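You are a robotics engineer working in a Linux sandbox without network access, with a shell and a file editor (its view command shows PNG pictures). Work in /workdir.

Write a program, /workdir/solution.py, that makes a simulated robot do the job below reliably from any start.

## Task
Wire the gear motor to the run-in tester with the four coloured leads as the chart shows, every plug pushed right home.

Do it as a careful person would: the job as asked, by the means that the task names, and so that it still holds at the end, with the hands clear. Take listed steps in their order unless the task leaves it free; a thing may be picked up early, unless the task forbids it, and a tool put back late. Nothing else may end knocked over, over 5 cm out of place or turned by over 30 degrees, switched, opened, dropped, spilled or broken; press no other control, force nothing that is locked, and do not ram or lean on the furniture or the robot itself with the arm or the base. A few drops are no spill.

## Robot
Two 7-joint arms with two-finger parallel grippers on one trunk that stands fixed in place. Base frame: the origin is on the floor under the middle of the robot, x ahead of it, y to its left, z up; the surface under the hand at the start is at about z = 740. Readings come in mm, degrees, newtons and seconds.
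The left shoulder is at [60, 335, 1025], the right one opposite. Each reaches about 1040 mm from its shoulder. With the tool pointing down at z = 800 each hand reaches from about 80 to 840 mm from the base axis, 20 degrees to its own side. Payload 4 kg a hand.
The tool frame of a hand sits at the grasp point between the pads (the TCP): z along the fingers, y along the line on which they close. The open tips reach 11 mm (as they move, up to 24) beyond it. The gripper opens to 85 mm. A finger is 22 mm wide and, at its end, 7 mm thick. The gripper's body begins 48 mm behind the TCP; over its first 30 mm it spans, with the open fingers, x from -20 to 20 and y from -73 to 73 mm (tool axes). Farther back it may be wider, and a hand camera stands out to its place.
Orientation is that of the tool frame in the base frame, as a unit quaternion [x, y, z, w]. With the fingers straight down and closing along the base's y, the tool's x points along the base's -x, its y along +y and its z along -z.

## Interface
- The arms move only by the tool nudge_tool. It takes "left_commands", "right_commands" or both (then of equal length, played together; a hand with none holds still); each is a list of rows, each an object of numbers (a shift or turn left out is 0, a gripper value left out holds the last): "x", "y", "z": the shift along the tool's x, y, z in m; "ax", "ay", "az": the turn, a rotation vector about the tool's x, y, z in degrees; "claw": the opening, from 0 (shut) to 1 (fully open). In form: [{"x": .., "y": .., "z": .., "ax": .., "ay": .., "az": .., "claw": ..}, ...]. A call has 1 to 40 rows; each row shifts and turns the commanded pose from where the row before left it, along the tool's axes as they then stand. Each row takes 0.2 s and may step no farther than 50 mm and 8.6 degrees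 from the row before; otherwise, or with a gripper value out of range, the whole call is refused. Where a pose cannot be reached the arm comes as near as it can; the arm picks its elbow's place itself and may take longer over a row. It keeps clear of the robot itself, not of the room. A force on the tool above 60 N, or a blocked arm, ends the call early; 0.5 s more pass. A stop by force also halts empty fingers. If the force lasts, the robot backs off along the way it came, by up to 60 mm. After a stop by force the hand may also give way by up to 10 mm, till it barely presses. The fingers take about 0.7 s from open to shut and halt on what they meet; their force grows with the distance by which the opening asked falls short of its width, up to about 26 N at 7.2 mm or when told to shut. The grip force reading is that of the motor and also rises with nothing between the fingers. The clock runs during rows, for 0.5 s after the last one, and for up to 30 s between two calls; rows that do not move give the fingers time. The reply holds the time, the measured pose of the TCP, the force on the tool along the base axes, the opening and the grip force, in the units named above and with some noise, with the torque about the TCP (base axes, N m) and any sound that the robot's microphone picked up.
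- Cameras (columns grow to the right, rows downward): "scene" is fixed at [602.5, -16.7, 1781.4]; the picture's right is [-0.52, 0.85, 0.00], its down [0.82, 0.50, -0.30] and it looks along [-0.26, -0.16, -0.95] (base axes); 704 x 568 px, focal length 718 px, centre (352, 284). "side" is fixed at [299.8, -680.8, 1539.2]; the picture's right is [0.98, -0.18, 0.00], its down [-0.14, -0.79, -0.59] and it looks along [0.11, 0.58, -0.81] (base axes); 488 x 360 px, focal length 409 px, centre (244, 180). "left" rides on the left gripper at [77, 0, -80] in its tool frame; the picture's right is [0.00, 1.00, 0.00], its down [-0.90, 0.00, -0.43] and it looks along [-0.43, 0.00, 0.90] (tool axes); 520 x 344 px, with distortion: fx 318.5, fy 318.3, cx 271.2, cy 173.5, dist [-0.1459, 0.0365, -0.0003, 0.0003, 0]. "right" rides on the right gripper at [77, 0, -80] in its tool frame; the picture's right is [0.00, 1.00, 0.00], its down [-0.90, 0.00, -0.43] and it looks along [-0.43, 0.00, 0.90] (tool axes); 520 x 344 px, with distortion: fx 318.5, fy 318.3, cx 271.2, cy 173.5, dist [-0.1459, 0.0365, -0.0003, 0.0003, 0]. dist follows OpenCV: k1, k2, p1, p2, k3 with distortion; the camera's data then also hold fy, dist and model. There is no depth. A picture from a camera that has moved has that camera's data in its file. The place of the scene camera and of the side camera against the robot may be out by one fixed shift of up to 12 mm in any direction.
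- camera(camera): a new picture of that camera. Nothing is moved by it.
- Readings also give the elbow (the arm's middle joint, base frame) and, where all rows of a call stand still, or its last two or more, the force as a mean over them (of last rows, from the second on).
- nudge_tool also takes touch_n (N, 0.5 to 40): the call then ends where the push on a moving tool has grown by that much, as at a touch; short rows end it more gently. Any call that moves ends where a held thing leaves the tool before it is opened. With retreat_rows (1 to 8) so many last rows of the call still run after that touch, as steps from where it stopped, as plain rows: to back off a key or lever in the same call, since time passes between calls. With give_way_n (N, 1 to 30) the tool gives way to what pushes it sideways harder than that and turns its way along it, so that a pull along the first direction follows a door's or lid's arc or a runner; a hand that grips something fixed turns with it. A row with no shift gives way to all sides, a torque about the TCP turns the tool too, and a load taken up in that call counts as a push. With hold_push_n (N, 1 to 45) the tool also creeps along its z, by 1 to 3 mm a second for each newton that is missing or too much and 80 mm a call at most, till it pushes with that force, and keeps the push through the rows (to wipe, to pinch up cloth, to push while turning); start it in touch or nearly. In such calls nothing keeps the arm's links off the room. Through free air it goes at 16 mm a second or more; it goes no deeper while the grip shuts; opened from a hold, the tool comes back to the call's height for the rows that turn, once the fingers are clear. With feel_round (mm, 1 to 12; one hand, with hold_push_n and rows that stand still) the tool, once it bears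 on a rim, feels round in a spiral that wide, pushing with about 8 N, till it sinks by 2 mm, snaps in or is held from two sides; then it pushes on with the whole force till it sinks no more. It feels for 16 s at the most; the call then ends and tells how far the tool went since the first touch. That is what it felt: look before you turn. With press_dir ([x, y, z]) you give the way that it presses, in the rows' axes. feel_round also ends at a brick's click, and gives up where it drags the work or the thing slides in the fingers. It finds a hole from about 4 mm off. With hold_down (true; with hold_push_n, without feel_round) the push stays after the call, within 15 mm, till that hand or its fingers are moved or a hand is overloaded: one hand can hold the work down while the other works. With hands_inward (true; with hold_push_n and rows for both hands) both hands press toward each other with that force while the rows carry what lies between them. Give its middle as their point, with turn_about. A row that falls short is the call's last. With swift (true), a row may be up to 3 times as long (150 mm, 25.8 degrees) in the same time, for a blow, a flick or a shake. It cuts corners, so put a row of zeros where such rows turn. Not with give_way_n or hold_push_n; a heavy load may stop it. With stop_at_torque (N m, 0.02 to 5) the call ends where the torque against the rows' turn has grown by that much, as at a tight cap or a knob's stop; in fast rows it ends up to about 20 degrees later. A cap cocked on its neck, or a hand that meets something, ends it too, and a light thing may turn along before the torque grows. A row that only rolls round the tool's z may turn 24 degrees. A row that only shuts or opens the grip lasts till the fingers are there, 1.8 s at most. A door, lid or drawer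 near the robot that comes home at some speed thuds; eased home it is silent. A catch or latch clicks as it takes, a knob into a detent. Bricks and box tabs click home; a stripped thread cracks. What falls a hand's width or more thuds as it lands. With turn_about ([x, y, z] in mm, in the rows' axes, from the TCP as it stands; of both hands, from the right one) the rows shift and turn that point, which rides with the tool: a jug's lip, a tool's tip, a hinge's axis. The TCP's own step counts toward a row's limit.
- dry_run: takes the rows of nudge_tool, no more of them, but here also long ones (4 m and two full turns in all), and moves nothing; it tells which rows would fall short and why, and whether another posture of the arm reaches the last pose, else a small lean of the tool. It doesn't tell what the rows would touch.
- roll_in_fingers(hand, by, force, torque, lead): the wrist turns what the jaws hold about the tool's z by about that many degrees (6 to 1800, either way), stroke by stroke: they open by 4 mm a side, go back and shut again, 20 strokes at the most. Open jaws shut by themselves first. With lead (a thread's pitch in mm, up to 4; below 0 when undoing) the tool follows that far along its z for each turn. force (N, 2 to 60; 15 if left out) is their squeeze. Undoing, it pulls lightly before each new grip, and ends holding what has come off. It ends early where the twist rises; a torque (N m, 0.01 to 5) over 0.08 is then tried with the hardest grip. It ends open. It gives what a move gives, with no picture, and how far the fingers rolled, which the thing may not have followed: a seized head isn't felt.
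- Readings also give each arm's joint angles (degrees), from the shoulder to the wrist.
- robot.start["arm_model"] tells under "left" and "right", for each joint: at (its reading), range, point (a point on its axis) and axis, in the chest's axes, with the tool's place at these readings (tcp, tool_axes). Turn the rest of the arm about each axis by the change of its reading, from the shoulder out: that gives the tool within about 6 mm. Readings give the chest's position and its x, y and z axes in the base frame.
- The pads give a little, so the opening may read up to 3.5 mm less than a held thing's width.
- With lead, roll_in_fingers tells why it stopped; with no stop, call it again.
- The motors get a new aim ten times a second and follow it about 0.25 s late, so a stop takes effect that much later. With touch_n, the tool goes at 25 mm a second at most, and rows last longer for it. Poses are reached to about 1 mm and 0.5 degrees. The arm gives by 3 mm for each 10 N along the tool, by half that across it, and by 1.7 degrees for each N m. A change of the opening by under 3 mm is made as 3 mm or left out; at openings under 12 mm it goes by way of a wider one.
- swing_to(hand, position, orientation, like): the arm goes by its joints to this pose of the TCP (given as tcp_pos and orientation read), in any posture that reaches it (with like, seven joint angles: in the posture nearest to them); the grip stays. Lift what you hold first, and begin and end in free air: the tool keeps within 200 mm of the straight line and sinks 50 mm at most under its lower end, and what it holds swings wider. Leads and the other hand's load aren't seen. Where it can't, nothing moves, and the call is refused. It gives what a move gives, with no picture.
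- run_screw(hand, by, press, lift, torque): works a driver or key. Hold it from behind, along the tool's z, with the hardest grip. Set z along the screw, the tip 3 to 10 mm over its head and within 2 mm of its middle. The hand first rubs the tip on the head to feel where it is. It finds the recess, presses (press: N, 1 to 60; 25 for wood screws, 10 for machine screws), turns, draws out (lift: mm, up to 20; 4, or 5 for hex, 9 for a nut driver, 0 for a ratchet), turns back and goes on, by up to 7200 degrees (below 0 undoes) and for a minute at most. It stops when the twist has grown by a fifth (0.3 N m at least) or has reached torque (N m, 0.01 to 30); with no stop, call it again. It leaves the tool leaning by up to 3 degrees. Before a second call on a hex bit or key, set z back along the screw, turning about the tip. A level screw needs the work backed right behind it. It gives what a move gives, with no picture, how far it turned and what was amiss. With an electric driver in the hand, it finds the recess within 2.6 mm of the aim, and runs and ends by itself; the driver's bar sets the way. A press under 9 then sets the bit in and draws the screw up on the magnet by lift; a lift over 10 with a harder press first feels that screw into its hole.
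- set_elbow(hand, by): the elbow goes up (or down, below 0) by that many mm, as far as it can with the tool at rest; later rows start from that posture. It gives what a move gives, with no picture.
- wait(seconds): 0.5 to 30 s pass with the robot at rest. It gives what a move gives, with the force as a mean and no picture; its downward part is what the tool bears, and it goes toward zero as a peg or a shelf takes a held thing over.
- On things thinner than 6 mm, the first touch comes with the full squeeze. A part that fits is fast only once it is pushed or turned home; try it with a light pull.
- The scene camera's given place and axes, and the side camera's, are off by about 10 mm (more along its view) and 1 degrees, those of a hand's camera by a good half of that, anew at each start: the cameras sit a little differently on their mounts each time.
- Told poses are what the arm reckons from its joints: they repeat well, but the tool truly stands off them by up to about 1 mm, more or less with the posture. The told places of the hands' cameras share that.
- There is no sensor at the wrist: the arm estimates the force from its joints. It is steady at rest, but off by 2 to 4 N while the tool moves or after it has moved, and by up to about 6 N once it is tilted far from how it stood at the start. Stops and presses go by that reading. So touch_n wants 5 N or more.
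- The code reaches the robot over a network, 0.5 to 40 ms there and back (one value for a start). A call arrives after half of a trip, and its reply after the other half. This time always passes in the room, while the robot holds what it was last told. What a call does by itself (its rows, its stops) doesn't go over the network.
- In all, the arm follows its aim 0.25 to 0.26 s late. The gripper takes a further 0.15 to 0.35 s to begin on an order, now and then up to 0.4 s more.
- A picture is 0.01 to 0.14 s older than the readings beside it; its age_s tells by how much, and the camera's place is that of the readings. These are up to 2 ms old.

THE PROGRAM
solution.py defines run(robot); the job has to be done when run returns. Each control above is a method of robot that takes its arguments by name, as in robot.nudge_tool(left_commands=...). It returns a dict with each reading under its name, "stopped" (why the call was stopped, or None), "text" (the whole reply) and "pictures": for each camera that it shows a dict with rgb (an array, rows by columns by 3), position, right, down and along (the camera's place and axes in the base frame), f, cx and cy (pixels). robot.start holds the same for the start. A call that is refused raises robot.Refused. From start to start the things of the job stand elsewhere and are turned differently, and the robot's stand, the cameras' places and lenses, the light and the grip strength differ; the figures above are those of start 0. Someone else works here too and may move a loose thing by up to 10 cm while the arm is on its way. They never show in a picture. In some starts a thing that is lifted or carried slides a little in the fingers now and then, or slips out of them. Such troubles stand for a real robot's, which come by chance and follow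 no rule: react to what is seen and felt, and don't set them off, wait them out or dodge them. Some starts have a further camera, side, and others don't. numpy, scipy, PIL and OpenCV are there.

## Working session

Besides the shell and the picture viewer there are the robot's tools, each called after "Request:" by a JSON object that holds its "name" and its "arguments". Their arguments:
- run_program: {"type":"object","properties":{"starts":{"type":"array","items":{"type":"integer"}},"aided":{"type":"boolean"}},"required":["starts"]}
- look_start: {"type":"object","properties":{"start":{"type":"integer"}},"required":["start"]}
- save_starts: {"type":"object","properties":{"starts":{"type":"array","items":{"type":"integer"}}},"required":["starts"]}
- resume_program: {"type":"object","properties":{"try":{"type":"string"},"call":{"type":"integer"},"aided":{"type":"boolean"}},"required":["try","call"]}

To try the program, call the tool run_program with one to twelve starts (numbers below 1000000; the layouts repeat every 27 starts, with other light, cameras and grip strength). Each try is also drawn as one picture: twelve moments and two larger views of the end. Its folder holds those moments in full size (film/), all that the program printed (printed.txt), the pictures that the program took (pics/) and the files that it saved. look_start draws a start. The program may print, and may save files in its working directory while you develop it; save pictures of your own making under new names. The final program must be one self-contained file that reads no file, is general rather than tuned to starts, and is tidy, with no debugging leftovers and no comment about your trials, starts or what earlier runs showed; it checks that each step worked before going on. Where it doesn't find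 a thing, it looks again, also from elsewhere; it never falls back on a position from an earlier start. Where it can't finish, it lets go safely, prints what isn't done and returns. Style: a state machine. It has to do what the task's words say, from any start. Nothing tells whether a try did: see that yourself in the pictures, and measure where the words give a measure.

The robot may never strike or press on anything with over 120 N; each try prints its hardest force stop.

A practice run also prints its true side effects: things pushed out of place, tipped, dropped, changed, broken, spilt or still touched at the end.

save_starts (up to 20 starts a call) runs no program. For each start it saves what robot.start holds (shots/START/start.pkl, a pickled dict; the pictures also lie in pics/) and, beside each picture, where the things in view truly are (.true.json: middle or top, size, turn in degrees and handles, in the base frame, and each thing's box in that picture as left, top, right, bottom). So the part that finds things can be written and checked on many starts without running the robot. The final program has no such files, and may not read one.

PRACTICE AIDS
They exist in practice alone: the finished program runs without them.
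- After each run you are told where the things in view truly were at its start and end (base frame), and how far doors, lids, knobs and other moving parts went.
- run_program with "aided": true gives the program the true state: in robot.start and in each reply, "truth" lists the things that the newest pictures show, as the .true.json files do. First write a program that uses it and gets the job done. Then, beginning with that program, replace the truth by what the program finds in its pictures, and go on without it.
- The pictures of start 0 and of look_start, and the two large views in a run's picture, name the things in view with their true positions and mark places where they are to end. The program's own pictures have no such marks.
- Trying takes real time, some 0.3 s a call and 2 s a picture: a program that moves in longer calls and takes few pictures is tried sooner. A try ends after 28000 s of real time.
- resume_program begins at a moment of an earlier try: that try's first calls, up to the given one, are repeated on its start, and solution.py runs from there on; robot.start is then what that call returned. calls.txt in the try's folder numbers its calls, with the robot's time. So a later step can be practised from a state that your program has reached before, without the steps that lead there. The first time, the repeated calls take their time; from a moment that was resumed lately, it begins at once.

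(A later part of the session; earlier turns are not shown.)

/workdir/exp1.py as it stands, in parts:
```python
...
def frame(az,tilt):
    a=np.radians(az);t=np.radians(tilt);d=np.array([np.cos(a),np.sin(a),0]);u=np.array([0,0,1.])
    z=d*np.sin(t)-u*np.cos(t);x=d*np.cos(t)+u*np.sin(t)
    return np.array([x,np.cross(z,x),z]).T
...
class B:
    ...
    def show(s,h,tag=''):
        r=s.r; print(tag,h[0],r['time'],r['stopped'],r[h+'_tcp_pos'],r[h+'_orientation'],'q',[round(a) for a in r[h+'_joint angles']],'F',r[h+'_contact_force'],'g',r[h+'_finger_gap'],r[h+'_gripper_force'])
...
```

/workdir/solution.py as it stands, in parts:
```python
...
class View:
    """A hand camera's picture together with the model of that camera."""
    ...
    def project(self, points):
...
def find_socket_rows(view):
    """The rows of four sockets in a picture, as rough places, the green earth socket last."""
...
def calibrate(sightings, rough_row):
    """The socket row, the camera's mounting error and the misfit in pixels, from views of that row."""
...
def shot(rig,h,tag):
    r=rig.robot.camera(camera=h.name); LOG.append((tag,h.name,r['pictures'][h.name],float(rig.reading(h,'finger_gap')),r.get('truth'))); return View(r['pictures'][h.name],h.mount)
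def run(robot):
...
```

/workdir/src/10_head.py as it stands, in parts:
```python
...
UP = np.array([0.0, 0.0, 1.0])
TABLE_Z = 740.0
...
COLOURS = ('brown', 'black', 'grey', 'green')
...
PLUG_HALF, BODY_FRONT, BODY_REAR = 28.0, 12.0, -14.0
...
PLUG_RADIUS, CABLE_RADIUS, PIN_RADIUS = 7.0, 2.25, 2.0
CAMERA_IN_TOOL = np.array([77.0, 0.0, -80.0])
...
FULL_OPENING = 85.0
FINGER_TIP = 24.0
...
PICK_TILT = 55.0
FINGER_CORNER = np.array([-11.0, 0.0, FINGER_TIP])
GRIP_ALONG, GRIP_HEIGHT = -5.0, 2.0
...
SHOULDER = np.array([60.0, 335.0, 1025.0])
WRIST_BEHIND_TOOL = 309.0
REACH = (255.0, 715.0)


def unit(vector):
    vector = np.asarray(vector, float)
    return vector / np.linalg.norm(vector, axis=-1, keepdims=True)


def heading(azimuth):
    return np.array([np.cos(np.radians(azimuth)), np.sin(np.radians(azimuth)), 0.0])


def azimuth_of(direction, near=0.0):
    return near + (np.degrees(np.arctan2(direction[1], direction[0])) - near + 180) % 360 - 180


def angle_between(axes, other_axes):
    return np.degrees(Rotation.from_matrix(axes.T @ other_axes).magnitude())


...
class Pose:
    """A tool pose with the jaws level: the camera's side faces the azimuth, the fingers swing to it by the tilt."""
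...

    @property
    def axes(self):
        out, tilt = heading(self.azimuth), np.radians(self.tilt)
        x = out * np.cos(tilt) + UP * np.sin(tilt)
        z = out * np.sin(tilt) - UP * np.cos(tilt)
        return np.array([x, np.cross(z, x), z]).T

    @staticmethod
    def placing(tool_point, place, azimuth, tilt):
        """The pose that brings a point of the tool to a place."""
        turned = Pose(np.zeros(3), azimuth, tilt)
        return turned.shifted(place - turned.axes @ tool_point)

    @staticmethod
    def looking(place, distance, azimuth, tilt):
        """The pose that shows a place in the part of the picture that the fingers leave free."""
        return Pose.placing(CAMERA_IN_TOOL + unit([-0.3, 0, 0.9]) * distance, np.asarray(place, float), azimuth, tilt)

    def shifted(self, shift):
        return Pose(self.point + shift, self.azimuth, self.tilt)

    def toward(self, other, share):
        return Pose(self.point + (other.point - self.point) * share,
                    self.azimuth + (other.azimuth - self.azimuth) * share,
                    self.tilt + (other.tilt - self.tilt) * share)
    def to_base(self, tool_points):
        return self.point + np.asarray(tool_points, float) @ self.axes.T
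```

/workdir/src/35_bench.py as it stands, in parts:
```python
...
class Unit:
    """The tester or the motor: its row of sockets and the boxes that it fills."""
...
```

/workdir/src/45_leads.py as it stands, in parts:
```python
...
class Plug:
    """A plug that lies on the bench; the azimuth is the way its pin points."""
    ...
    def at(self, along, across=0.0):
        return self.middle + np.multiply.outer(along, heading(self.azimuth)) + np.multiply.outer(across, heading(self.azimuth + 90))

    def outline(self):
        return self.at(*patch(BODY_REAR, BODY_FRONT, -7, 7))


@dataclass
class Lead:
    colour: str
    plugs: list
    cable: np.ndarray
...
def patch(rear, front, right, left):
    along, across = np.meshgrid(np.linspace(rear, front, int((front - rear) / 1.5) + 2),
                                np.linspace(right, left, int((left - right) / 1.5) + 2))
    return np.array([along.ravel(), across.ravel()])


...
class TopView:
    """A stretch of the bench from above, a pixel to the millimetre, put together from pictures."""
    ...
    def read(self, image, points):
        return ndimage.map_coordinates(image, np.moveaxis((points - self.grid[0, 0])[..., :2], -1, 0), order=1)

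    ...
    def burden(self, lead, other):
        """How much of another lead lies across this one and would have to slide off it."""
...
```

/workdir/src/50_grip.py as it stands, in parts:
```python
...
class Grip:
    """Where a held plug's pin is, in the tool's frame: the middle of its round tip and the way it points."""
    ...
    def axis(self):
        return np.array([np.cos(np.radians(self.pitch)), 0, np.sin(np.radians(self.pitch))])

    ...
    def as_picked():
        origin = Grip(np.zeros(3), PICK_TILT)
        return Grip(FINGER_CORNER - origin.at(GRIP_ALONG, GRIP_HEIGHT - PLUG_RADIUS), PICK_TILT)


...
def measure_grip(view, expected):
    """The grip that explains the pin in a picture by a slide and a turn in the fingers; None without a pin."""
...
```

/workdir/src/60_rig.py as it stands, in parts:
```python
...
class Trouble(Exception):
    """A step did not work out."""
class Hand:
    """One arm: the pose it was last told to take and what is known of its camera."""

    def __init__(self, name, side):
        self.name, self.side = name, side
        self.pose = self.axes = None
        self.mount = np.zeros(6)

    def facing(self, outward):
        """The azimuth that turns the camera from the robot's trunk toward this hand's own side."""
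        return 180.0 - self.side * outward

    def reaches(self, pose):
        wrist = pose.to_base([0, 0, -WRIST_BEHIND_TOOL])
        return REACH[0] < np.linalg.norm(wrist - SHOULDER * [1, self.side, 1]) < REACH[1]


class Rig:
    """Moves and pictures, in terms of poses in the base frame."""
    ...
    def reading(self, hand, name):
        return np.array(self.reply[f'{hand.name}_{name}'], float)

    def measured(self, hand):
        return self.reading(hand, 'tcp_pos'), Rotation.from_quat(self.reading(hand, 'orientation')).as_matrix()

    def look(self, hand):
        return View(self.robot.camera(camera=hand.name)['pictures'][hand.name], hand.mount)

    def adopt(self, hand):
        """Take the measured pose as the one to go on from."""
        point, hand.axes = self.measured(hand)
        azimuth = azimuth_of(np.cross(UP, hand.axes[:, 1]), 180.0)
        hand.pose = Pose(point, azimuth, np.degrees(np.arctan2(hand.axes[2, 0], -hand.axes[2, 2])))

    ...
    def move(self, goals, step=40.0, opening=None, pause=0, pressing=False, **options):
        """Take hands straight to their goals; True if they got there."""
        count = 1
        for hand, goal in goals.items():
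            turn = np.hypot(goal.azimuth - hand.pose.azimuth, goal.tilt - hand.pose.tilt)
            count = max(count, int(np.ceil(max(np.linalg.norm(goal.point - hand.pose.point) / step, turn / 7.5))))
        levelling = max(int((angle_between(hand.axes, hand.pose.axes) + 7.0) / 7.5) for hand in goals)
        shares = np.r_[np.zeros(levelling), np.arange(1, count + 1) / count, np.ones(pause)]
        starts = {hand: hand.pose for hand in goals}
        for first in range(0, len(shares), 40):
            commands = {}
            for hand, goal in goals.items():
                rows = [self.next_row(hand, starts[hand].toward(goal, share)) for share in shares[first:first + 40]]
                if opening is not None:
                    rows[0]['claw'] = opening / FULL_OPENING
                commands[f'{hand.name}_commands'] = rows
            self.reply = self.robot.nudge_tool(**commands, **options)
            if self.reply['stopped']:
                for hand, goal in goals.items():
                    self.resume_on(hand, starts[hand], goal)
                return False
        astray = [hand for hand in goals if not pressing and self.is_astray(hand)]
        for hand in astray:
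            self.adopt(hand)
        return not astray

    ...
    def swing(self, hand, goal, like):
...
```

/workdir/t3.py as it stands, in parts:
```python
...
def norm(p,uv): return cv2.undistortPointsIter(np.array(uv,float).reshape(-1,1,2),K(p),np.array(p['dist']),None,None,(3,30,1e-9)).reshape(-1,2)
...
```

View /workdir/runs/007_start6/film.png

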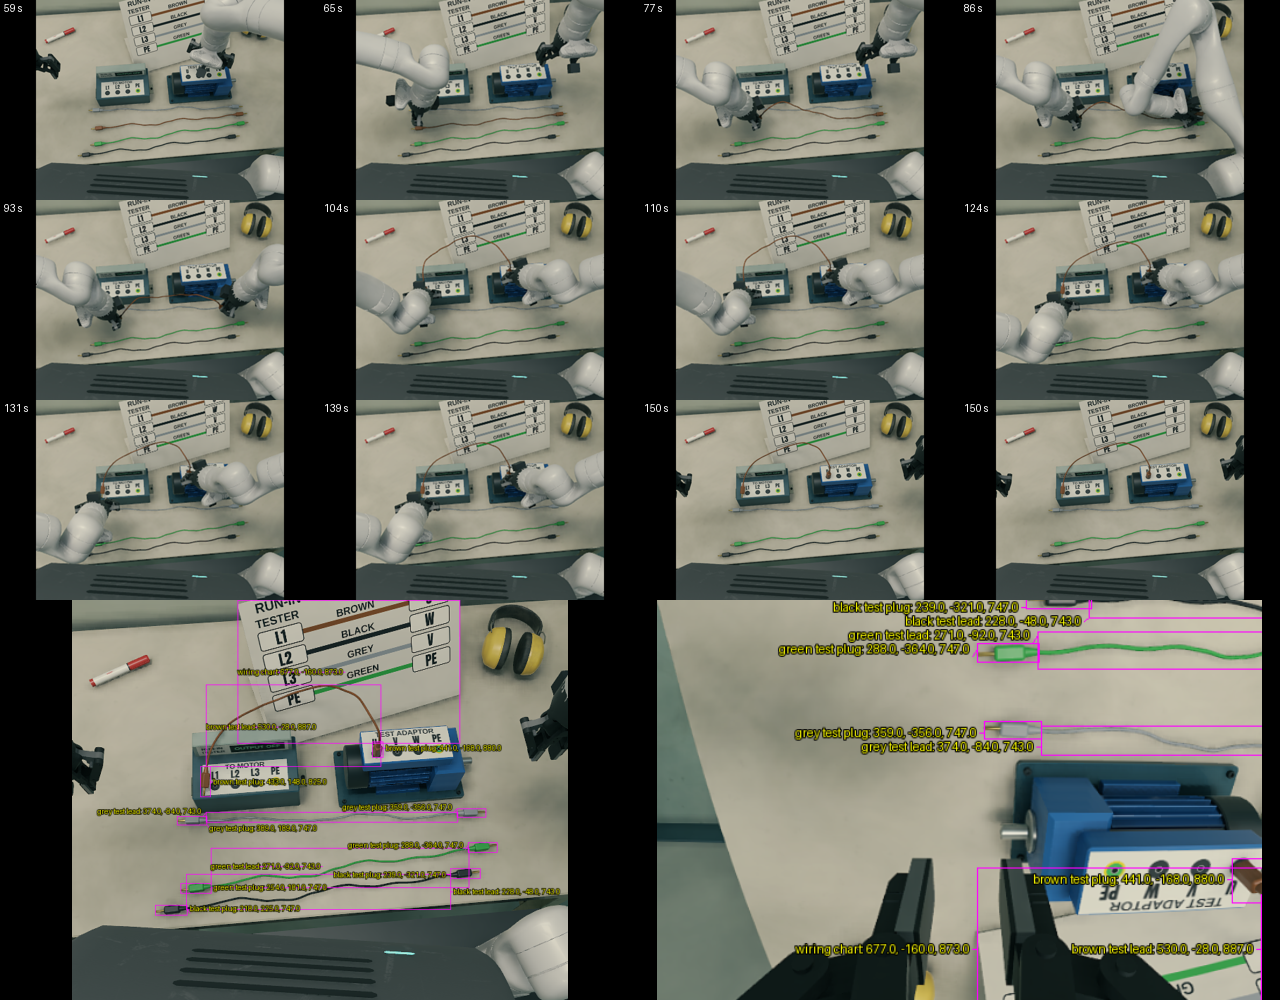

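```bash
cd /workdir && cat > src/70_plan.py <<'E'
# ---------------------------------------------------------------- where the hands may go

def hand_shell():
    """Points on the outside of a nearly shut hand, its camera and its wrist, in the tool's frame."""
    solids = [[(FINGER_TIP, -11, 11, 20), (-27, -20, 20, 45), (-70, -38, 38, 66), (-130, -45, 45, 45),
               (-170, -55, 55, 55), (-WRIST_BEHIND_TOOL, -70, 70, 70)],
              [(-72, 0, 97, 22), (-108, 0, 97, 22)], [(-85, -55, 0, 38), (-125, -55, 0, 38)]]
    points = []
    for sections in solids:
        for first, second in zip(sections, sections[1:]):
            for z, low, high, half in np.linspace(first, second, 6):
                points += itertools.product(np.linspace(low, high, 3), (-half, 0, half), [z])
    return np.array(points)


HAND_SHELL = hand_shell()


class Bench:
    """The two units on the bench, and what they leave to the hands."""

    def __init__(self, tester, motor):
        self.units = tester, motor
        self.middle = (tester.foot + motor.foot) / 2
        self.z = self.middle[2]

    def place(self, ahead, left, up):
        return self.middle + [ahead, left, up]

    def clearance(self, pose):
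        points = pose.to_base(HAND_SHELL)
        return min(each.distance(points).min() for each in self.units)

    def pick_pose(self, hand, plug):
        corner = np.r_[plug.at(GRIP_ALONG)[:2], self.z + GRIP_HEIGHT]
        return Pose.placing(FINGER_CORNER, corner, azimuth_of(heading(plug.azimuth), hand.facing(90)), PICK_TILT)

    def can_pick(self, hand, plug, others):
        """Whether a hand can take a plug without meeting a unit or catching another lead."""
        pose = self.pick_pose(hand, plug)
        if abs(pose.azimuth - hand.facing(90)) > 60 or not hand.reaches(pose) or self.clearance(pose) < 4:
            return False
        for other in others:
            cable, bodies = other.cable, np.vstack([each.outline() for each in other.plugs])
            if plug.covers(cable, -20, 13, 9) or plug.covers(cable, -17, 3, 22.5) or plug.covers(bodies, -25, 5, 23):
                return False
        return True


def plugging_azimuths(sockets):
    """The least turned azimuths for both hands at their sockets that keep the wrists in reach and apart."""
    def cost(choice):
        wrists, total = [], 0.0
        for (hand, socket), azimuth in zip(sockets.items(), choice):
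            grip = Grip.as_picked()
            pose = Pose.placing(grip.at(BODY_FRONT), socket, azimuth, grip.upright_tilt)
            wrists.append(hand.wrist(pose))
            total += abs(azimuth - 180) + 3 * max(0, REACH[0] + 25 - hand.stretch(pose))
        return total + 3 * max(0, 215 - np.linalg.norm(wrists[0] - wrists[1]))

    return dict(zip(sockets, min(itertools.product(np.arange(140.0, 221, 5), repeat=2), key=cost)))


E
python - <<'E'
import re
p='/workdir/src/60_rig.py'; s=open(p).read()
s=s.replace('''    def reaches(self, pose):
        wrist = pose.to_base([0, 0, -WRIST_BEHIND_TOOL])
        return REACH[0] < np.linalg.norm(wrist - SHOULDER * [1, self.side, 1]) < REACH[1]
''','''    @staticmethod
    def wrist(pose):
        return pose.to_base([0, 0, -WRIST_BEHIND_TOOL])

    def stretch(self, pose):
        return np.linalg.norm(self.wrist(pose) - SHOULDER * [1, self.side, 1])

    def reaches(self, pose):
        return REACH[0] < self.stretch(pose) < REACH[1]
''')
s=s.replace('''        self.pose = self.axes = None
        self.mount = np.zeros(6)
''','''        self.pose = self.axes = None
        self.opening = FULL_OPENING
        self.mount = np.zeros(6)
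        self.unit = self.grip = None
''')
s=s.replace('''    """One arm: the pose it was last told to take and what is known of its camera."""''','''    """One arm: what it was last told, its camera's mounting error, the unit it serves and the plug it holds."""''')
s=s.replace('''                    rows[0]['claw'] = opening / FULL_OPENING
''','''                    rows[0]['claw'], hand.opening = opening / FULL_OPENING, opening
''')
s=s.replace('''    @staticmethod
    def next_row(''','''    def go(self, goals, **options):
        if not self.move(goals, **options):
            raise Trouble(f"a move fell short ({self.reply['stopped'] or 'out of reach'})")

    def set_jaws(self, hands, opening):
        self.reply = self.robot.nudge_tool(**{f'{hand.name}_commands': [{'claw': opening / FULL_OPENING}] for hand in hands})
        for hand in hands:
            hand.opening = opening

    @staticmethod
    def next_row(''')
open(p,'w').write(s)
p='/workdir/src/45_leads.py'; s=open(p).read()
s=s.replace('''        return self.at(*patch(BODY_REAR, BODY_FRONT, -7, 7))
''','''        return self.at(*patch(BODY_REAR, BODY_FRONT, -7, 7))

    def covers(self, points, rear, front, half_width):
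        """Whether any point lies in a rectangle about the plug's axis."""
        along, across = ((points - self.middle) @ heading(self.azimuth + turn) for turn in (0, 90))
        return bool(np.any((along > rear) & (along < front) & (np.abs(across) < half_width)))
''')
open(p,'w').write(s)
E
cat > src/80_job.py <<'E'
# ---------------------------------------------------------------- the job

class Job:
    """A state machine: each state is a method that returns the next one."""

    def __init__(self, robot):
        self.rig = Rig(robot)
        self.hands = self.left, self.right = self.rig.hands
        self.bench = self.top = self.lead = None
        self.wiring, self.leads, self.wired = {}, {}, set()

    def turn_wrists(self):
        """Take the posture in which the wrists can turn through all the poses of the job."""
        self.rig.go({hand: Pose(np.array([710.0, hand.side * 330 + 50, 1250]), 192, -60) for hand in self.hands})
        for hand in self.hands:
            self.rig.swing(hand, hand.pose, WORKING_POSTURE)
        return self.find_units

    def find_units(self):
        rows = {}
        for x, y in (500, -75), (420, -155), (580, 5):
            self.rig.go({hand: Pose.looking([x, y + hand.side * 170, TABLE_Z + 100], 330, 180, -5) for hand in self.hands}, pause=1)
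            for hand in self.hands:
                for row in find_socket_rows(self.rig.look(hand)):
                    rows.setdefault(self.left if row[0, 2] < TABLE_Z + 98 else self.right, row)
            if len(rows) == 2:
                break
        else:
            raise Trouble('the tester or the motor does not show')
        aside = {hand: Pose(np.array([380, rows[hand][:, 1].mean() + hand.side * 220, TABLE_Z + 310]), 180, 0) for hand in self.hands}
        self.rig.go(aside)
        for hand, kind in zip(self.hands, ('tester', 'motor')):
            hand.unit = Unit(kind, self.measure_row(hand, rows[hand]))
            self.rig.go({hand: aside[hand]})
        self.bench = Bench(self.left.unit, self.right.unit)
        return self.read_chart

    def measure_row(self, hand, rough_row):
        """Look at a row of sockets from all round, which gives its place and the camera's mounting error."""
        middle, sightings = rough_row.mean(0), []
        for outward, tilt, distance in CALIBRATION_VIEWS:
            pose = Pose.looking(middle, distance, hand.facing(outward), tilt)
            if not hand.reaches(pose):
                continue
            self.rig.move({hand: pose}, pause=1)
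            view = self.rig.look(hand)
            for row in find_socket_rows(view):
                sockets = [measure_socket(view, place) for place in row]
                if np.linalg.norm(row.mean(0) - middle) < 50 and all(socket is not None for socket in sockets):
                    sightings.append((view, view.project(np.array(sockets))))
        if len(sightings) < 4:
            raise Trouble('the sockets show in too few pictures')
        row, hand.mount, misfit = calibrate(sightings, rough_row)
        if misfit > 1.0:
            raise Trouble('the pictures of the sockets do not agree')
        return row

    def read_chart(self):
        self.wiring = {'brown': (0, 0), 'black': (1, 2), 'grey': (2, 1), 'green': (3, 3)}
        return self.survey

    def survey(self):
        shots = []
        for spots in (110, -330), (330, -110):
            self.rig.go({hand: Pose.placing(CAMERA_IN_TOOL, self.bench.place(-145, left, 340), 180, 13)
                         for hand, left in zip(self.hands, spots)}, opening=FULL_OPENING, pause=1)
            shots += [(self.rig.look(hand), FULL_OPENING) for hand in self.hands]
        self.top = TopView(shots, self.bench.units, self.bench.place(-290, -520, 0), self.bench.place(60, 520, 0), self.bench.z + 5)
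        found = (self.top.lead(colour) for colour in COLOURS if colour not in self.wired)
        self.leads = {lead.colour: lead for lead in found if lead}
        return self.choose

    def others(self, lead):
        return [other for other in self.leads.values() if other.colour != lead.colour]

    def choose(self):
        burdens = {colour: max([self.top.burden(lead, other) for other in self.others(lead)], default=0)
                   for colour, lead in self.leads.items()}
        for colour in sorted(burdens, key=burdens.get):
            self.lead = self.leads[colour]
            if burdens[colour] <= LIGHT_BURDEN and all(self.bench.can_pick(hand, plug, self.others(self.lead))
                                                       for hand, plug in zip(self.hands, self.lead.plugs)):
                return self.take_lead
        raise Trouble('no lead lies free')

    def take_lead(self):
        self.rig.go({self.right: Pose(self.bench.place(-110, -360, 260), 180, 0)})
        self.take_plug(self.left, self.lead.plugs[0])
        far = self.lead.plugs[1].middle
        span = self.lead.plugs[0].middle - far
        place = far + unit(span) * min(np.linalg.norm(span), 465) + UP * 100
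        place[0] = min(place[0], self.bench.middle[0] - 105)
        self.rig.go({self.left: Pose(place, self.left.facing(70), -10)})
        self.take_plug(self.right, self.lead.plugs[1])
        return self.carry

    def sight_plug(self, hand, expected):
        """Look at a plug from close by; the plug as it lies now."""
        pose = Pose.looking(expected.middle, 190, self.bench.pick_pose(hand, expected).azimuth, 30)
        self.rig.go({hand: pose.shifted(UP * 110)}, opening=60)
        self.rig.go({hand: pose}, pause=1)
        top = TopView([(self.rig.look(hand), hand.opening)], self.bench.units,
                      expected.middle - 130, expected.middle + 130, self.bench.z + PLUG_RADIUS)
        plugs = top.plugs(self.lead.colour)
        if not plugs:
            raise Trouble(f'the {self.lead.colour} plug is not where it lay')
        return plugs[0]

    def take_plug(self, hand, expected):
        plug = self.sight_plug(hand, expected)
        if not self.bench.can_pick(hand, plug, self.others(self.lead)):
            raise Trouble(f'the {self.lead.colour} plug no longer lies free')
        pose = self.bench.pick_pose(hand, plug)
        self.rig.go({hand: pose.shifted(UP * 25)}, opening=PICK_OPENING, pause=1)
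        self.rig.go({hand: pose}, step=5, touch_n=9)
        self.rig.set_jaws([hand], 0)
        if abs(self.rig.reading(hand, 'finger_gap') - 2 * PLUG_RADIUS) > 2:
            raise Trouble(f'the fingers missed the {self.lead.colour} plug')
        hand.grip = Grip.as_picked()
        self.rig.go({hand: pose.shifted(UP * 50)}, step=20, pause=1)
        self.check_grip(hand)

    def check_grip(self, hand):
        view = self.rig.look(hand)
        grip = measure_grip(view, hand.grip)
        if grip is None:
            raise Trouble(f'no pin shows in the {hand.name} hand')
        hand.grip = grip
        return view

    def socket(self, hand):
        return hand.unit.sockets[self.wiring[self.lead.colour][self.hands.index(hand)]]

    def carry(self):
        azimuths = plugging_azimuths({hand: self.socket(hand) for hand in self.hands})
        self.rig.go({hand: Pose(np.r_[(self.socket(hand) + heading(azimuth) * 105)[:2], self.bench.z + 230], azimuth, -10)
                     for hand, azimuth in azimuths.items()}, step=25)
        self.rig.go({hand: self.over(hand, self.socket(hand), 25) for hand in self.hands}, step=25, pause=1)
        return self.plug_in

    @staticmethod
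    def over(hand, place, height):
        """The pose that holds the plug upright with the end of its pin at a height over a place."""
        return Pose.placing(hand.grip.at(PLUG_HALF), place + UP * height, hand.pose.azimuth, hand.grip.upright_tilt)

    def plug_in(self):
        for hand in self.hands:
            self.insert(hand)
        return self.let_go

    def depth(self, hand, socket):
        point, axes = self.rig.measured(hand)
        return socket[2] - (point + axes @ hand.grip.at(PLUG_HALF))[2]

    def insert(self, hand):
        view = self.check_grip(hand)
        socket = measure_socket(view, self.socket(hand))
        if socket is None:
            socket = self.socket(hand)
        self.rig.go({hand: self.over(hand, socket, 4)}, step=10, pause=2)
        self.rig.move({hand: self.over(hand, socket, -10)}, step=1.0, touch_n=11, pressing=True)
        if self.depth(hand, socket) < 4:
            down = (hand.axes.T @ -UP).tolist()
            self.rig.move({hand: hand.pose}, pause=4, pressing=True, hold_push_n=12, feel_round=4, press_dir=down)
            self.rig.adopt(hand)
            if self.depth(hand, socket) < 4:
                raise Trouble('the pin does not find its socket')
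        self.rig.move({hand: hand.pose.shifted(-UP * 24)}, step=1.0, touch_n=24, pressing=True)
        depth = self.depth(hand, socket)
        self.rig.move({hand: hand.pose}, pause=2, pressing=True)
        if depth < 14:
            raise Trouble('the plug does not go home')

    def let_go(self):
        self.rig.set_jaws(self.hands, RELEASE_OPENING)
        for hand in self.hands:
            hand.grip = None
        self.rig.go({hand: hand.pose.shifted(heading(hand.pose.azimuth) * 35 + UP * 25) for hand in self.hands}, step=15)
        self.rig.go({hand: Pose(np.r_[(self.socket(hand) + heading(hand.pose.azimuth) * 105)[:2], self.bench.z + 250], hand.pose.azimuth, -5)
                     for hand in self.hands})
        self.wired.add(self.lead.colour)
        return self.survey if len(self.wired) < len(COLOURS) else None

    def recover(self, trouble):
        print('Not done:', trouble)
        return None


def run(robot):
    job = Job(robot)
    state = job.turn_wrists
    while state:
        try:
            state = state()
        except (Trouble, robot.Refused) as trouble:
            state = job.recover(trouble)
E
python - <<'E'
p='/workdir/src/10_head.py'; s=open(p).read()
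s=s.replace('''REACH = (255.0, 715.0)
''','''REACH = (255.0, 715.0)
WORKING_POSTURE = (-25, 20, -45, 80, -130, -30, -50)
# Turn to the hand's own side, tilt and distance of each look at a row of sockets.
CALIBRATION_VIEWS = ((0, 0, 240), (0, -30, 180), (45, -25, 170), (90, 0, 205), (70, 25, 200), (0, 15, 180), (-30, -10, 170))
PICK_OPENING, RELEASE_OPENING = 26.0, 24.0
# So much of another lead may lie across a lead and still slide off when that is lifted.
LIGHT_BURDEN = 70
''')
open(p,'w').write(s)
E
cat > dbg.py <<'E'


# ---- development hooks
import pickle, io
np.set_printoptions(precision=1, suppress=True, linewidth=200)
_LOG = []; _TXT = []; _CUR = {'state': ''}
def say(*a):
    _TXT.append(' '.join(str(x) for x in a))
_move = Rig.move
def _mv(self, goals, *a, **k):
    ok = _move(self, goals, *a, **k)
    for h, g in goals.items():
        p, R = self.measured(h); e = np.linalg.norm(p - g.point); ea = angle_between(R, g.axes)
        say('  mv', h.name[0], self.reply['time'], g.point.round(1), round(g.azimuth), round(g.tilt), 'err %.1f %.1f' % (e, ea), 'q', self.reading(h, 'joint angles').round().astype(int).tolist(), 'F', self.reading(h, 'contact_force'), 'g', self.reading(h, 'finger_gap'), self.reply['stopped'] or '', '' if ok else '!!!', ('| ' + self.reply['text'].split('time:')[0].strip().replace('\n', ' ')) if not ok or 'feel_round' in k else '')
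    return ok
Rig.move = _mv
def _look(self, hand):
    r = self.robot.camera(camera=hand.name); p = dict(r['pictures'][hand.name])
    _LOG.append(dict(state=_CUR['state'], hand=hand.name, pic=p, mount=hand.mount.copy(), opening=hand.opening, time=r['time'], truth=r.get('truth'), grip=hand.grip and (hand.grip.tip, hand.grip.pitch)))
    say('  pic', len(_LOG) - 1, hand.name[0])
    return View(p, hand.mount)
Rig.look = _look
def _wrap(cls, name, show):
    f = getattr(cls, name) if not isinstance(cls, dict) else cls[name]
    def g(*a, **k):
        r = f(*a, **k); say(' ', name, show(r, *a)); return r
    if isinstance(cls, dict): cls[name] = g
    else: setattr(cls, name, g)
_wrap(globals(), 'measure_grip', lambda r, *a: r and (r.tip, round(r.pitch, 1)))
_wrap(globals(), 'calibrate', lambda r, s, *a: (len(s), r[0].mean(0), r[1], round(r[2], 2)))
_wrap(Job, 'depth', lambda r, *a: round(r, 1))
_wrap(Job, 'sight_plug', lambda r, s, h, e: (r.middle, round(r.azimuth), round(r.fit, 2), 'moved', (r.middle - e.middle)[:2], round(r.azimuth - e.azimuth)))
_ms = measure_socket
def measure_socket(v, p):
    r = _ms(v, p)
    if _CUR['state'] != 'find_units': say('  socket', None if r is None else r - p)
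    return r
def _snap(job):
    return dict(hands=[dict(mount=h.mount, unit=h.unit and (h.unit.kind, h.unit.sockets), grip=h.grip and (h.grip.tip, h.grip.pitch), opening=h.opening) for h in job.hands], wired=set(job.wired), wiring=job.wiring, time=job.rig.reply['time'],
                leads={c: ([(p.middle, p.azimuth) for p in l.plugs], l.cable) for c, l in job.leads.items()}, colour=job.lead and job.lead.colour)
def _restore(job, s):
    for h, d in zip(job.hands, s['hands']):
        h.mount, h.opening = d['mount'], d['opening']; h.unit = d['unit'] and Unit(*d['unit']); h.grip = d['grip'] and Grip(*d['grip'])
    job.bench = Bench(job.left.unit, job.right.unit); job.wired, job.wiring = s['wired'], s['wiring']
    job.leads = {c: Lead(c, [Plug(*p) for p in P], cab) for c, (P, cab) in s['leads'].items()}; job.lead = job.leads.get(s['colour'])
RESUME = None
def run(robot):
    job = Job(robot); state = job.turn_wrists; snaps = []; trail = []
    if RESUME:
        import base64
        s = pickle.loads(base64.b64decode(RESUME)); _restore(job, s); state = getattr(job, s['state'])
    try:
        while state:
            _CUR['state'] = state.__name__; snaps.append(dict(_snap(job), state=state.__name__))
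            say('STATE', len(snaps) - 1, state.__name__, job.rig.reply['time'], job.lead and job.lead.colour)
            if state.__name__ not in ('turn_wrists', 'find_units', 'read_chart', 'survey', 'choose', 'carry', 'plug_in', 'let_go'): trail.append(state.__name__ + ':' + str(job.lead and job.lead.colour))
            try:
                state = state()
            except (Trouble, robot.Refused) as trouble:
                say('TROUBLE', trouble); trail.append('[%.0fs %s]' % (job.rig.reply['time'], str(trouble)[:80]))
                state = job.recover(trouble)
    finally:
        print(' '.join(trail), '| wired', len(job.wired), 't', job.rig.reply['time'])
        open('trace.txt', 'w').write('\n'.join(_TXT) + '\n')
        pickle.dump((_LOG, snaps), open('log.pkl', 'wb'))
E
cat > mk.sh <<'E'
#!/bin/bash
# mk.sh [extra files]: development build
cd /workdir; cat src/*.py dbg.py "$@" > solution.py; python -c "import ast;ast.parse(open('solution.py').read())" && python -m pyflakes solution.py 2>/dev/null | head
E
chmod +x mk.sh; ./mk.sh; python -c "exec(open('solution.py').read())"
```

```text
(no output)
```

Request:
{"name": "run_program", "arguments": {"starts": [7], "aided": true}}

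```text
start 7: the program crashed; ended at 26 s after 5 calls; force stops 0; side effects: none; picture: runs/014_start7/film.png
truly, at the start (base frame, mm): brown test lead middle [360.0, 30.0, 743.0]; brown test plug middle [352.0, 303.0, 747.0], turned 85.0 degrees; brown test plug middle [367.0, -243.0, 747.0], turned 96.0 degrees; black test lead middle [271.0, -140.0, 743.0]; black test plug middle [275.0, 133.0, 747.0], turned 82.0 degrees; black test plug middle [260.0, -413.0, 747.0], turned 91.0 degrees; grey test lead middle [294.0, 56.0, 743.0]; grey test plug middle [289.0, 329.0, 747.0], turned 85.0 degrees; grey test plug middle [300.0, -217.0, 747.0], turned 83.0 degrees; green test lead middle [348.0, -100.0, 743.0]; green test plug middle [342.0, 173.0, 747.0], turned 74.0 degrees; green test plug middle [355.0, -373.0, 747.0], turned 96.0 degrees; wiring chart middle [739.0, -140.0, 873.0], turned -96.0 degrees
truly, at the end (base frame, mm): brown test lead middle [360.0, 30.0, 743.0]; brown test plug middle [352.0, 303.0, 747.0], turned 85.0 degrees; brown test plug middle [367.0, -243.0, 747.0], turned 96.0 degrees; black test lead middle [271.0, -140.0, 743.0]; black test plug middle [275.0, 133.0, 747.0], turned 82.0 degrees; black test plug middle [260.0, -413.0, 747.0], turned 91.0 degrees; grey test lead middle [294.0, 56.0, 743.0]; grey test plug middle [289.0, 329.0, 747.0], turned 85.0 degrees; grey test plug middle [300.0, -217.0, 747.0], turned 83.0 degrees; green test lead middle [348.0, -100.0, 743.0]; green test plug middle [342.0, 173.0, 747.0], turned 74.0 degrees; green test plug middle [355.0, -373.0, 747.0], turned 96.0 degrees; wiring chart middle [739.0, -140.0, 873.0], turned -96.0 degrees
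 | wired 0 t 26.2
Traceback (most recent call last):
  File "solution.py", line 1003, in run
    state = state()
  File "solution.py", line 773, in find_units
    for row in find_socket_rows(self.rig.look(hand)):
                                ~~~~~~~~~~~~~^^^^^^
  File "solution.py", line 964, in _look
    _LOG.append(dict(state=_CUR['state'], hand=hand.name, pic=p, mount=hand.mount.copy(), opening=hand.opening, time=r['time'], truth=r.get('truth'), grip=hand.grip and (hand.grip.tip, hand.grip.pitch)))
                                                                                                                     ~^^^^^^^^
KeyError: 'time'
```

```bash
cd /workdir && sed -i "s/time=r\['time'\], truth/time=self.reply['time'], truth/" dbg.py && ./mk.sh
```

```text
(no output)
```

Request:
{"name": "run_program", "arguments": {"starts": [7], "aided": true}}

```text
start 7: the program ran to its end; ended at 210 s after 121 calls; force stops 0; side effects: none; picture: runs/015_start7/film.png
truly, at the start (base frame, mm): brown test lead middle [360.0, 30.0, 743.0]; brown test plug middle [352.0, 303.0, 747.0], turned 85.0 degrees; brown test plug middle [367.0, -243.0, 747.0], turned 96.0 degrees; black test lead middle [271.0, -140.0, 743.0]; black test plug middle [275.0, 133.0, 747.0], turned 82.0 degrees; black test plug middle [260.0, -413.0, 747.0], turned 91.0 degrees; grey test lead middle [294.0, 56.0, 743.0]; grey test plug middle [289.0, 329.0, 747.0], turned 85.0 degrees; grey test plug middle [300.0, -217.0, 747.0], turned 83.0 degrees; green test lead middle [348.0, -100.0, 743.0]; green test plug middle [342.0, 173.0, 747.0], turned 74.0 degrees; green test plug middle [355.0, -373.0, 747.0], turned 96.0 degrees; wiring chart middle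 [739.0, -140.0, 873.0], turned -96.0 degrees
truly, at the end (base frame, mm): brown test lead middle [360.0, 30.0, 743.0]; brown test plug middle [352.0, 303.0, 747.0], turned 85.0 degrees; brown test plug middle [367.0, -243.0, 747.0], turned 96.0 degrees; black test lead middle [534.0, -66.0, 947.0]; black test plug middle [479.0, 94.0, 822.0], turned 0.0 degrees; black test plug middle [491.0, -244.0, 880.0], turned 180.0 degrees; grey test lead middle [557.0, -68.0, 942.0]; grey test plug middle [479.0, 56.0, 822.0], turned 0.0 degrees; grey test plug middle [491.0, -206.0, 880.0], turned 179.0 degrees; green test lead middle [348.0, -100.0, 743.0]; green test plug middle [342.0, 173.0, 747.0], turned 74.0 degrees; green test plug middle [355.0, -373.0, 747.0], turned 96.0 degrees; wiring chart middle [739.0, -140.0, 873.0], turned -96.0 degrees
Not done: no lead lies free
take_lead:grey take_lead:black [210s no lead lies free] | wired 2 t 210.4
```

```bash
cd /workdir; d=$(ls -d runs/* | tail -1); echo $d; sed -n '/read_chart/,$p' $d/trace.txt | cut -c1-250 | head -120
```

```text
runs/015_start7
STATE 2 read_chart 76.0 None
STATE 3 survey 76.0 None
  mv l 78.1 [396.8  34.7 985. ] 180 13 err 0.4 0.3 q [7, 40, -55, 79, -159, -84, -60] F [-1.3  2.4 -0.2] g 85.2   
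  mv r 78.1 [ 396.8 -405.3  985. ] 180 13 err 0.9 0.3 q [-51, 31, -62, 97, -155, -83, -17] F [ 0.4  2.7 -1.3] g 85.2   
  pic 16 l
  pic 17 r
  mv l 80.9 [396.8 254.7 985. ] 180 13 err 1.2 0.3 q [-30, 31, -62, 96, -160, -81, -36] F [-1.6  0.9 -0.3] g 85.2   
  mv r 80.9 [ 396.8 -185.3  985. ] 180 13 err 0.9 0.2 q [-18, 33, -60, 93, -160, -81, -45] F [0.6 0.1 0.2] g 85.2   
  pic 18 l
  pic 19 r
STATE 4 choose 80.9 None
STATE 5 take_lead 80.9 grey
  mv r 84.9 [ 374.8 -435.3 1000.3] 180 0 err 0.8 0.3 q [-75, 19, -72, 107, -161, -68, -3] F [0.6 2.1 0. ] g 85.2   
  mv l 88.0 [289.4 264.7 933.7] 92 30 err 0.6 0.1 q [-9, 38, -77, 121, -138, -88, -3] F [ 0.8  0.6 -0.6] g 60.5   
  mv l 89.5 [289.4 264.7 823.7] 92 30 err 1.0 0.1 q [1, 51, -64, 128, -124, -77, -18] F [-0.5  1.   0.3] g 60.5   
  pic 20 l
  sight_plug (array([288.7, 328.9, 747.3]), 90, np.float64(0.91), 'moved', array([ 1.1, -0.5]), -1)
  mv l 91.2 [288.8 310.6 790.1] 90 55 err 1.1 0.2 q [18, 66, -46, 122, -123, -89, -25] F [-0.8  1.7 -1.7] g 26.5   
  mv l 93.5 [288.8 310.6 765.1] 90 55 err 1.0 0.2 q [19, 70, -44, 121, -120, -87, -27] F [ 1.1  2.7 -0.2] g 26.5   
  mv l 96.0 [288.8 310.6 815.1] 90 55 err 0.6 0.2 q [17, 62, -48, 123, -125, -90, -23] F [ 0.7  1.5 -2.7] g 14.5   
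  pic 21 l
  measure_grip (array([ 9.1,  0.8, 47.5]), np.float64(58.5))
  mv l 98.6 [289.3 247.6 845.3] 110 -10 err 0.9 0.1 q [-49, 43, -86, 143, -118, -43, -14] F [-1.3  2.   0.7] g 14.5   
  mv r 101.7 [ 298.6 -152.5  933.7] 271 30 err 1.4 0.4 q [13, 42, -67, 106, -139, -93, -6] F [ 1.5 -0.6 -1.9] g 60.0   
  mv r 103.0 [ 298.6 -152.5  823.7] 271 30 err 1.4 0.1 q [18, 54, -59, 112, -129, -81, -15] F [-0.1 -0.3 -1.9] g 60.5   
  pic 22 r
  sight_plug (array([ 300.5, -214. ,  747.3]), 268, np.float64(0.89), 'moved', array([1. , 3.3]), -3)
  mv r 104.8 [ 301.1 -195.7  790.1] 268 55 err 0.7 0.2 q [30, 68, -45, 102, -131, -96, -18] F [-0.9 -1.9 -4.5] g 26.5   
  mv r 106.3 [ 301.1 -195.7  765.1] 268 55 err 0.5 0.2 q [30, 70, -43, 101, -129, -94, -18] F [ 0.2  0.  -3.7] g 26.0   
  mv r 109.0 [ 301.1 -195.7  815.1] 268 55 err 1.0 0.2 q [29, 65, -46, 102, -132, -98, -16] F [-1.3 -1.2 -3.1] g 14.0   
  pic 23 r
  measure_grip (array([10.6, -0.1, 48.1]), np.float64(57.0))
STATE 6 carry 109.0 grey
  mv l 112.7 [373.9  56.9 970.3] 180 -10 err 0.7 0.2 q [2, 26, -61, 104, -144, -62, -77] F [-1.   2.1 -0.7] g 14.0   
  mv r 112.7 [ 385.8 -207.4  970.3] 180 -10 err 0.5 0.3 q [-29, 10, -60, 117, -162, -50, -40] F [ 1.4  2.4 -2.3] g 14.0   
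  mv l 114.5 [461.9  56.1 881.9] 180 -31 err 0.7 0.3 q [20, 32, -39, 118, -102, -44, -115] F [-0.7  0.1 -0.8] g 14.0   
  mv r 114.5 [ 473.5 -207.4  941.6] 180 -33 err 0.6 0.2 q [-1, 12, -32, 129, -115, -24, -86] F [ 2.2  2.2 -0.7] g 14.0   
STATE 7 plug_in 114.5 grey
  pic 24 l
  measure_grip (array([ 9.6,  0.5, 46.7]), np.float64(57.1))
  socket [ 0.3 -0.1  0. ]
  mv l 116.1 [461.8  56.3 860.1] 180 -33 err 0.2 0.3 q [24, 35, -36, 120, -94, -44, -124] F [-1.2  0.9  0.1] g 14.0   
  mv l 119.4 [461.8  56.3 846.1] 180 -33 err 2.4 0.4 q [24, 36, -35, 121, -91, -44, -128] F [ 0.8 -0.6  2.7] g 14.0   
  depth 7.9
  mv l 124.5 [461.8  56.3 822.1] 180 -33 err 17.8 0.8 q [25, 37, -34, 122, -88, -44, -131] F [-0.1 -0.6  1.3] g 14.0 stopped in row 23 (left hand): the force on the tool changed by as much as was asked; the commanded pose now lies on the row's line, 
  depth 16.0
  mv l 125.6 [461.8  56.3 839.9] 180 -33 err 1.5 0.3 q [25, 37, -34, 121, -90, -44, -129] F [-2.2  0.5  3.7] g 14.0   
  pic 25 r
  measure_grip (array([10.9, -0.1, 47.7]), np.float64(56.1))
  socket [ 0.3 -0.1  0. ]
  mv r 127.2 [ 473.5 -207.4  920.1] 180 -34 err 0.6 0.2 q [4, 15, -27, 132, -98, -22, -104] F [-0.3  3.5 -1.1] g 14.0   
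  mv r 130.6 [ 473.5 -207.4  906.1] 180 -34 err 3.7 0.6 q [5, 17, -26, 133, -89, -23, -113] F [2.  1.9 5.5] g 14.0   
  depth 6.5
  mv r 135.7 [ 473.5 -207.4  882.1] 180 -34 err 16.7 1.8 q [6, 19, -27, 135, -78, -25, -125] F [1.3 1.7 0. ] g 14.0 stopped in row 23 (right hand): the force on the tool changed by as much as was asked; the commanded pose now lies on the row's line, 
  depth 16.7
  mv r 136.8 [ 474.1 -206.7  898.8] 180 -36 err 0.0 0.1 q [6, 19, -27, 135, -78, -26, -125] F [ 1.5  1.8 -0.7] g 14.0   
STATE 8 let_go 136.8 grey
  mv l 139.1 [426.8  56.3 864.9] 180 -33 err 2.0 0.3 q [27, 32, -36, 124, -96, -46, -128] F [-0.4  1.2 -0.7] g 23.5   
  mv r 139.1 [ 439.1 -206.6  923.8] 180 -36 err 0.5 0.1 q [7, 11, -28, 138, -91, -24, -115] F [ 2.   3.4 -0.8] g 23.5   
  mv l 141.5 [373.9  56.9 990.3] 180 -5 err 1.3 0.3 q [-3, 32, -72, 98, -143, -73, -78] F [-2.2  0.1 -1.2] g 23.5   
  mv r 141.5 [ 385.8 -207.   990.3] 180 -5 err 1.0 0.3 q [-26, 12, -57, 110, -165, -59, -37] F [0.7 0.9 1.6] g 23.5   
STATE 9 survey 141.5 grey
  mv l 143.3 [396.8  34.7 985. ] 180 13 err 1.6 0.4 q [2, 46, -69, 78, -149, -88, -69] F [-2.2  0.7 -0.5] g 85.2   
  mv r 143.3 [ 396.8 -405.3  985. ] 180 13 err 1.0 0.2 q [-44, 26, -49, 97, -162, -80, -9] F [-0.3  3.  -1.7] g 85.2   
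  pic 26 l
  pic 27 r
  mv l 145.4 [396.8 254.7 985. ] 180 13 err 0.8 0.4 q [-36, 41, -80, 97, -149, -86, -50] F [-1.8  1.6  0. ] g 85.2   
  mv r 145.4 [ 396.8 -185.3  985. ] 180 13 err 0.9 0.1 q [-14, 29, -50, 93, -166, -79, -39] F [-0.7  0.9 -1. ] g 85.2   
  pic 28 l
  pic 29 r
STATE 10 choose 145.4 grey
STATE 11 take_lead 145.4 black
  mv r 149.5 [ 374.8 -435.3 1000.3] 180 0 err 1.6 0.2 q [-62, 11, -50, 108, -171, -66, 8] F [-0.6  0.6 -1.4] g 85.2   
  mv l 152.6 [275.7  66.7 933.7] 91 30 err 2.4 0.4 q [24, 54, -73, 93, -136, -104, -18] F [ 0.2  2.3 -1.1] g 60.5   
  mv l 154.0 [275.7  66.7 823.7] 91 30 err 1.4 0.5 q [26, 64, -66, 99, -128, -93, -23] F [-0.1  0.6 -0.4] g 60.5   
  pic 30 l
  sight_plug (array([274.9, 132.5, 747.3]), 92, np.float64(0.89), 'moved', array([0.7, 1.1]), 0)
  mv l 155.7 [275.5 114.2 790.1] 92 55 err 1.4 0.4 q [38, 72, -49, 89, -133, -104, -19] F [ 0.2  0.3 -1.9] g 26.5   
  mv l 157.2 [275.5 114.2 765.1] 92 55 err 1.4 0.3 q [38, 75, -48, 88, -132, -102, -20] F [0.6 0.6 0.3] g 26.5   
  mv l 159.6 [275.5 114.2 815.1] 92 55 err 1.1 0.4 q [39, 68, -46, 90, -137, -103, -16] F [ 0.8  1.2 -2.5] g 14.0   
  pic 31 l
  measure_grip (array([10.5,  1.1, 47.2]), np.float64(56.2))
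  mv l 162.2 [272.1  51.6 845.3] 110 -10 err 1.8 0.4 q [4, 36, -64, 128, -122, -38, -39] F [-2.4  1.7 -1.6] g 14.0   
  mv r 165.4 [ 263.3 -348.6  933.7] 266 30 err 1.3 0.3 q [-22, 18, -66, 132, -142, -72, 18] F [-0.8 -0.4 -2.8] g 60.0   
  mv r 167.5 [ 263.3 -348.6  823.7] 266 30 err 1.3 0.3 q [-4, 38, -51, 140, -122, -60, -11] F [-1.1  0.4  1.1] g 60.0   
  pic 32 r
  sight_plug (array([ 261.3, -409.4,  747.3]), 264, np.float64(0.87), 'moved', array([2.2, 3.8]), -2)
  mv r 169.2 [ 263.1 -391.2  790.1] 264 55 err 0.2 0.4 q [15, 60, -34, 133, -120, -74, -26] F [ 0.3 -2.9 -3.9] g 26.0   
  mv r 170.7 [ 263.1 -391.2  765.1] 264 55 err 0.8 0.3 q [16, 65, -32, 132, -117, -73, -28] F [ 0.  -1.9 -2.5] g 26.0   
  mv r 173.4 [ 263.1 -391.2  815.1] 264 55 err 0.3 0.2 q [14, 56, -36, 134, -123, -76, -22] F [ 0.9 -2.3 -3.3] g 14.0   
  pic 33 r
  measure_grip (array([11. , -0.3, 48. ]), np.float64(56.2))
STATE 12 carry 173.4 black
  mv l 177.1 [373.7  94.9 970.3] 180 -10 err 1.0 0.5 q [-3, 21, -58, 108, -150, -58, -69] F [-2.1  1.5 -1.2] g 14.0   
  mv r 177.1 [ 385.7 -245.4  970.3] 180 -10 err 1.1 0.3 q [-30, 6, -50, 119, -169, -48, -27] F [ 1.3  1.  -0.9] g 14.0   
  mv l 179.1 [461.2  93.7 881.7] 180 -34 err 1.6 0.5 q [27, 26, -25, 125, -97, -35, -121] F [-1.6  1.1 -1.3] g 14.0   
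  mv r 179.1 [ 473.2 -245.2  941.5] 180 -34 err 0.8 0.3 q [0, 9, -22, 132, -116, -17, -80] F [ 0.8  1.7 -0.1] g 14.0   
STATE 13 plug_in 179.1 black
  pic 34 l
  measure_grip (array([10.2,  0.7, 47.5]), np.float64(57.0))
  socket [-0.  -0.1  0. ]
  mv l 180.7 [461.4  94.1 861.1] 180 -33 err 1.1 0.4 q [28, 29, -23, 126, -92, -34, -126] F [-1.   1.   0.2] g 14.0   
  mv l 184.0 [461.4  94.1 847.1] 180 -33 err 2.5 0.6 q [28, 31, -23, 126, -87, -35, -131] F [-0.7 -1.7  3.5] g 14.0   
  depth 8.1
  mv l 189.1 [461.4  94.1 823.1] 180 -33 err 17.9 1.1 q [29, 32, -22, 127, -83, -36, -136] F [-0.9  0.1  0.9] g 14.0 stopped in row 22 (left hand): the force on the tool changed by as much as was asked; the commanded pose now lies on the row's line, 
  depth 15.8
  mv l 190.2 [461.4  94.1 841. ] 180 -33 err 1.9 0.4 q [29, 32, -22, 127, -85, -35, -133] F [-1.4 -1.1  0.8] g 14.0   
  pic 35 r
  measure_grip (array([11. , -0.3, 48. ]), np.float64(56.3))
  socket [-0.1 -0.1  0. ]
  mv r 191.8 [ 473.2 -245.3  920.5] 180 -34 err 0.7 0.3 q [5, 12, -17, 134, -98, -15, -98] F [-1.2  2.6  0.2] g 14.0   
  mv r 195.1 [ 473.2 -245.3  906.5] 180 -34 err 2.8 0.5 q [6, 14, -16, 136, -84, -16, -113] F [3.2 4.5 1.8] g 14.0   
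  depth 7.6
  mv r 199.9 [ 473.2 -245.3  882.5] 180 -34 err 17.6 0.9 q [4, 16, -18, 137, -73, -17, -123] F [ 3.6  3.3 -2.7] g 14.0 stopped in row 21 (right hand): the force on the tool changed by as much as was asked; the commanded pose now lies on the row's lin
  depth 16.2
  mv r 201.0 [ 473.2 -245.3  900. ] 180 -34 err 1.7 0.3 q [5, 16, -17, 136, -77, -16, -119] F [ 4.9  2.3 -2.8] g 14.0   
STATE 14 let_go 201.0 black
  mv l 203.7 [426.4  94.1 866. ] 180 -33 err 1.9 0.5 q [31, 27, -24, 130, -92, -36, -131] F [-0.4  1.9 -0.8] g 23.5   
  mv r 203.7 [ 438.2 -245.3  925. ] 180 -34 err 1.1 0.3 q [7, 7, -17, 139, -100, -15, -99] F [ 1.9  3.4 -0.4] g 23.5   
  mv l 206.3 [373.7  94.9 990.3] 180 -5 err 1.3 0.4 q [-8, 24, -66, 103, -151, -66, -67] F [-2.2 -0.1 -0.2] g 23.5   
```

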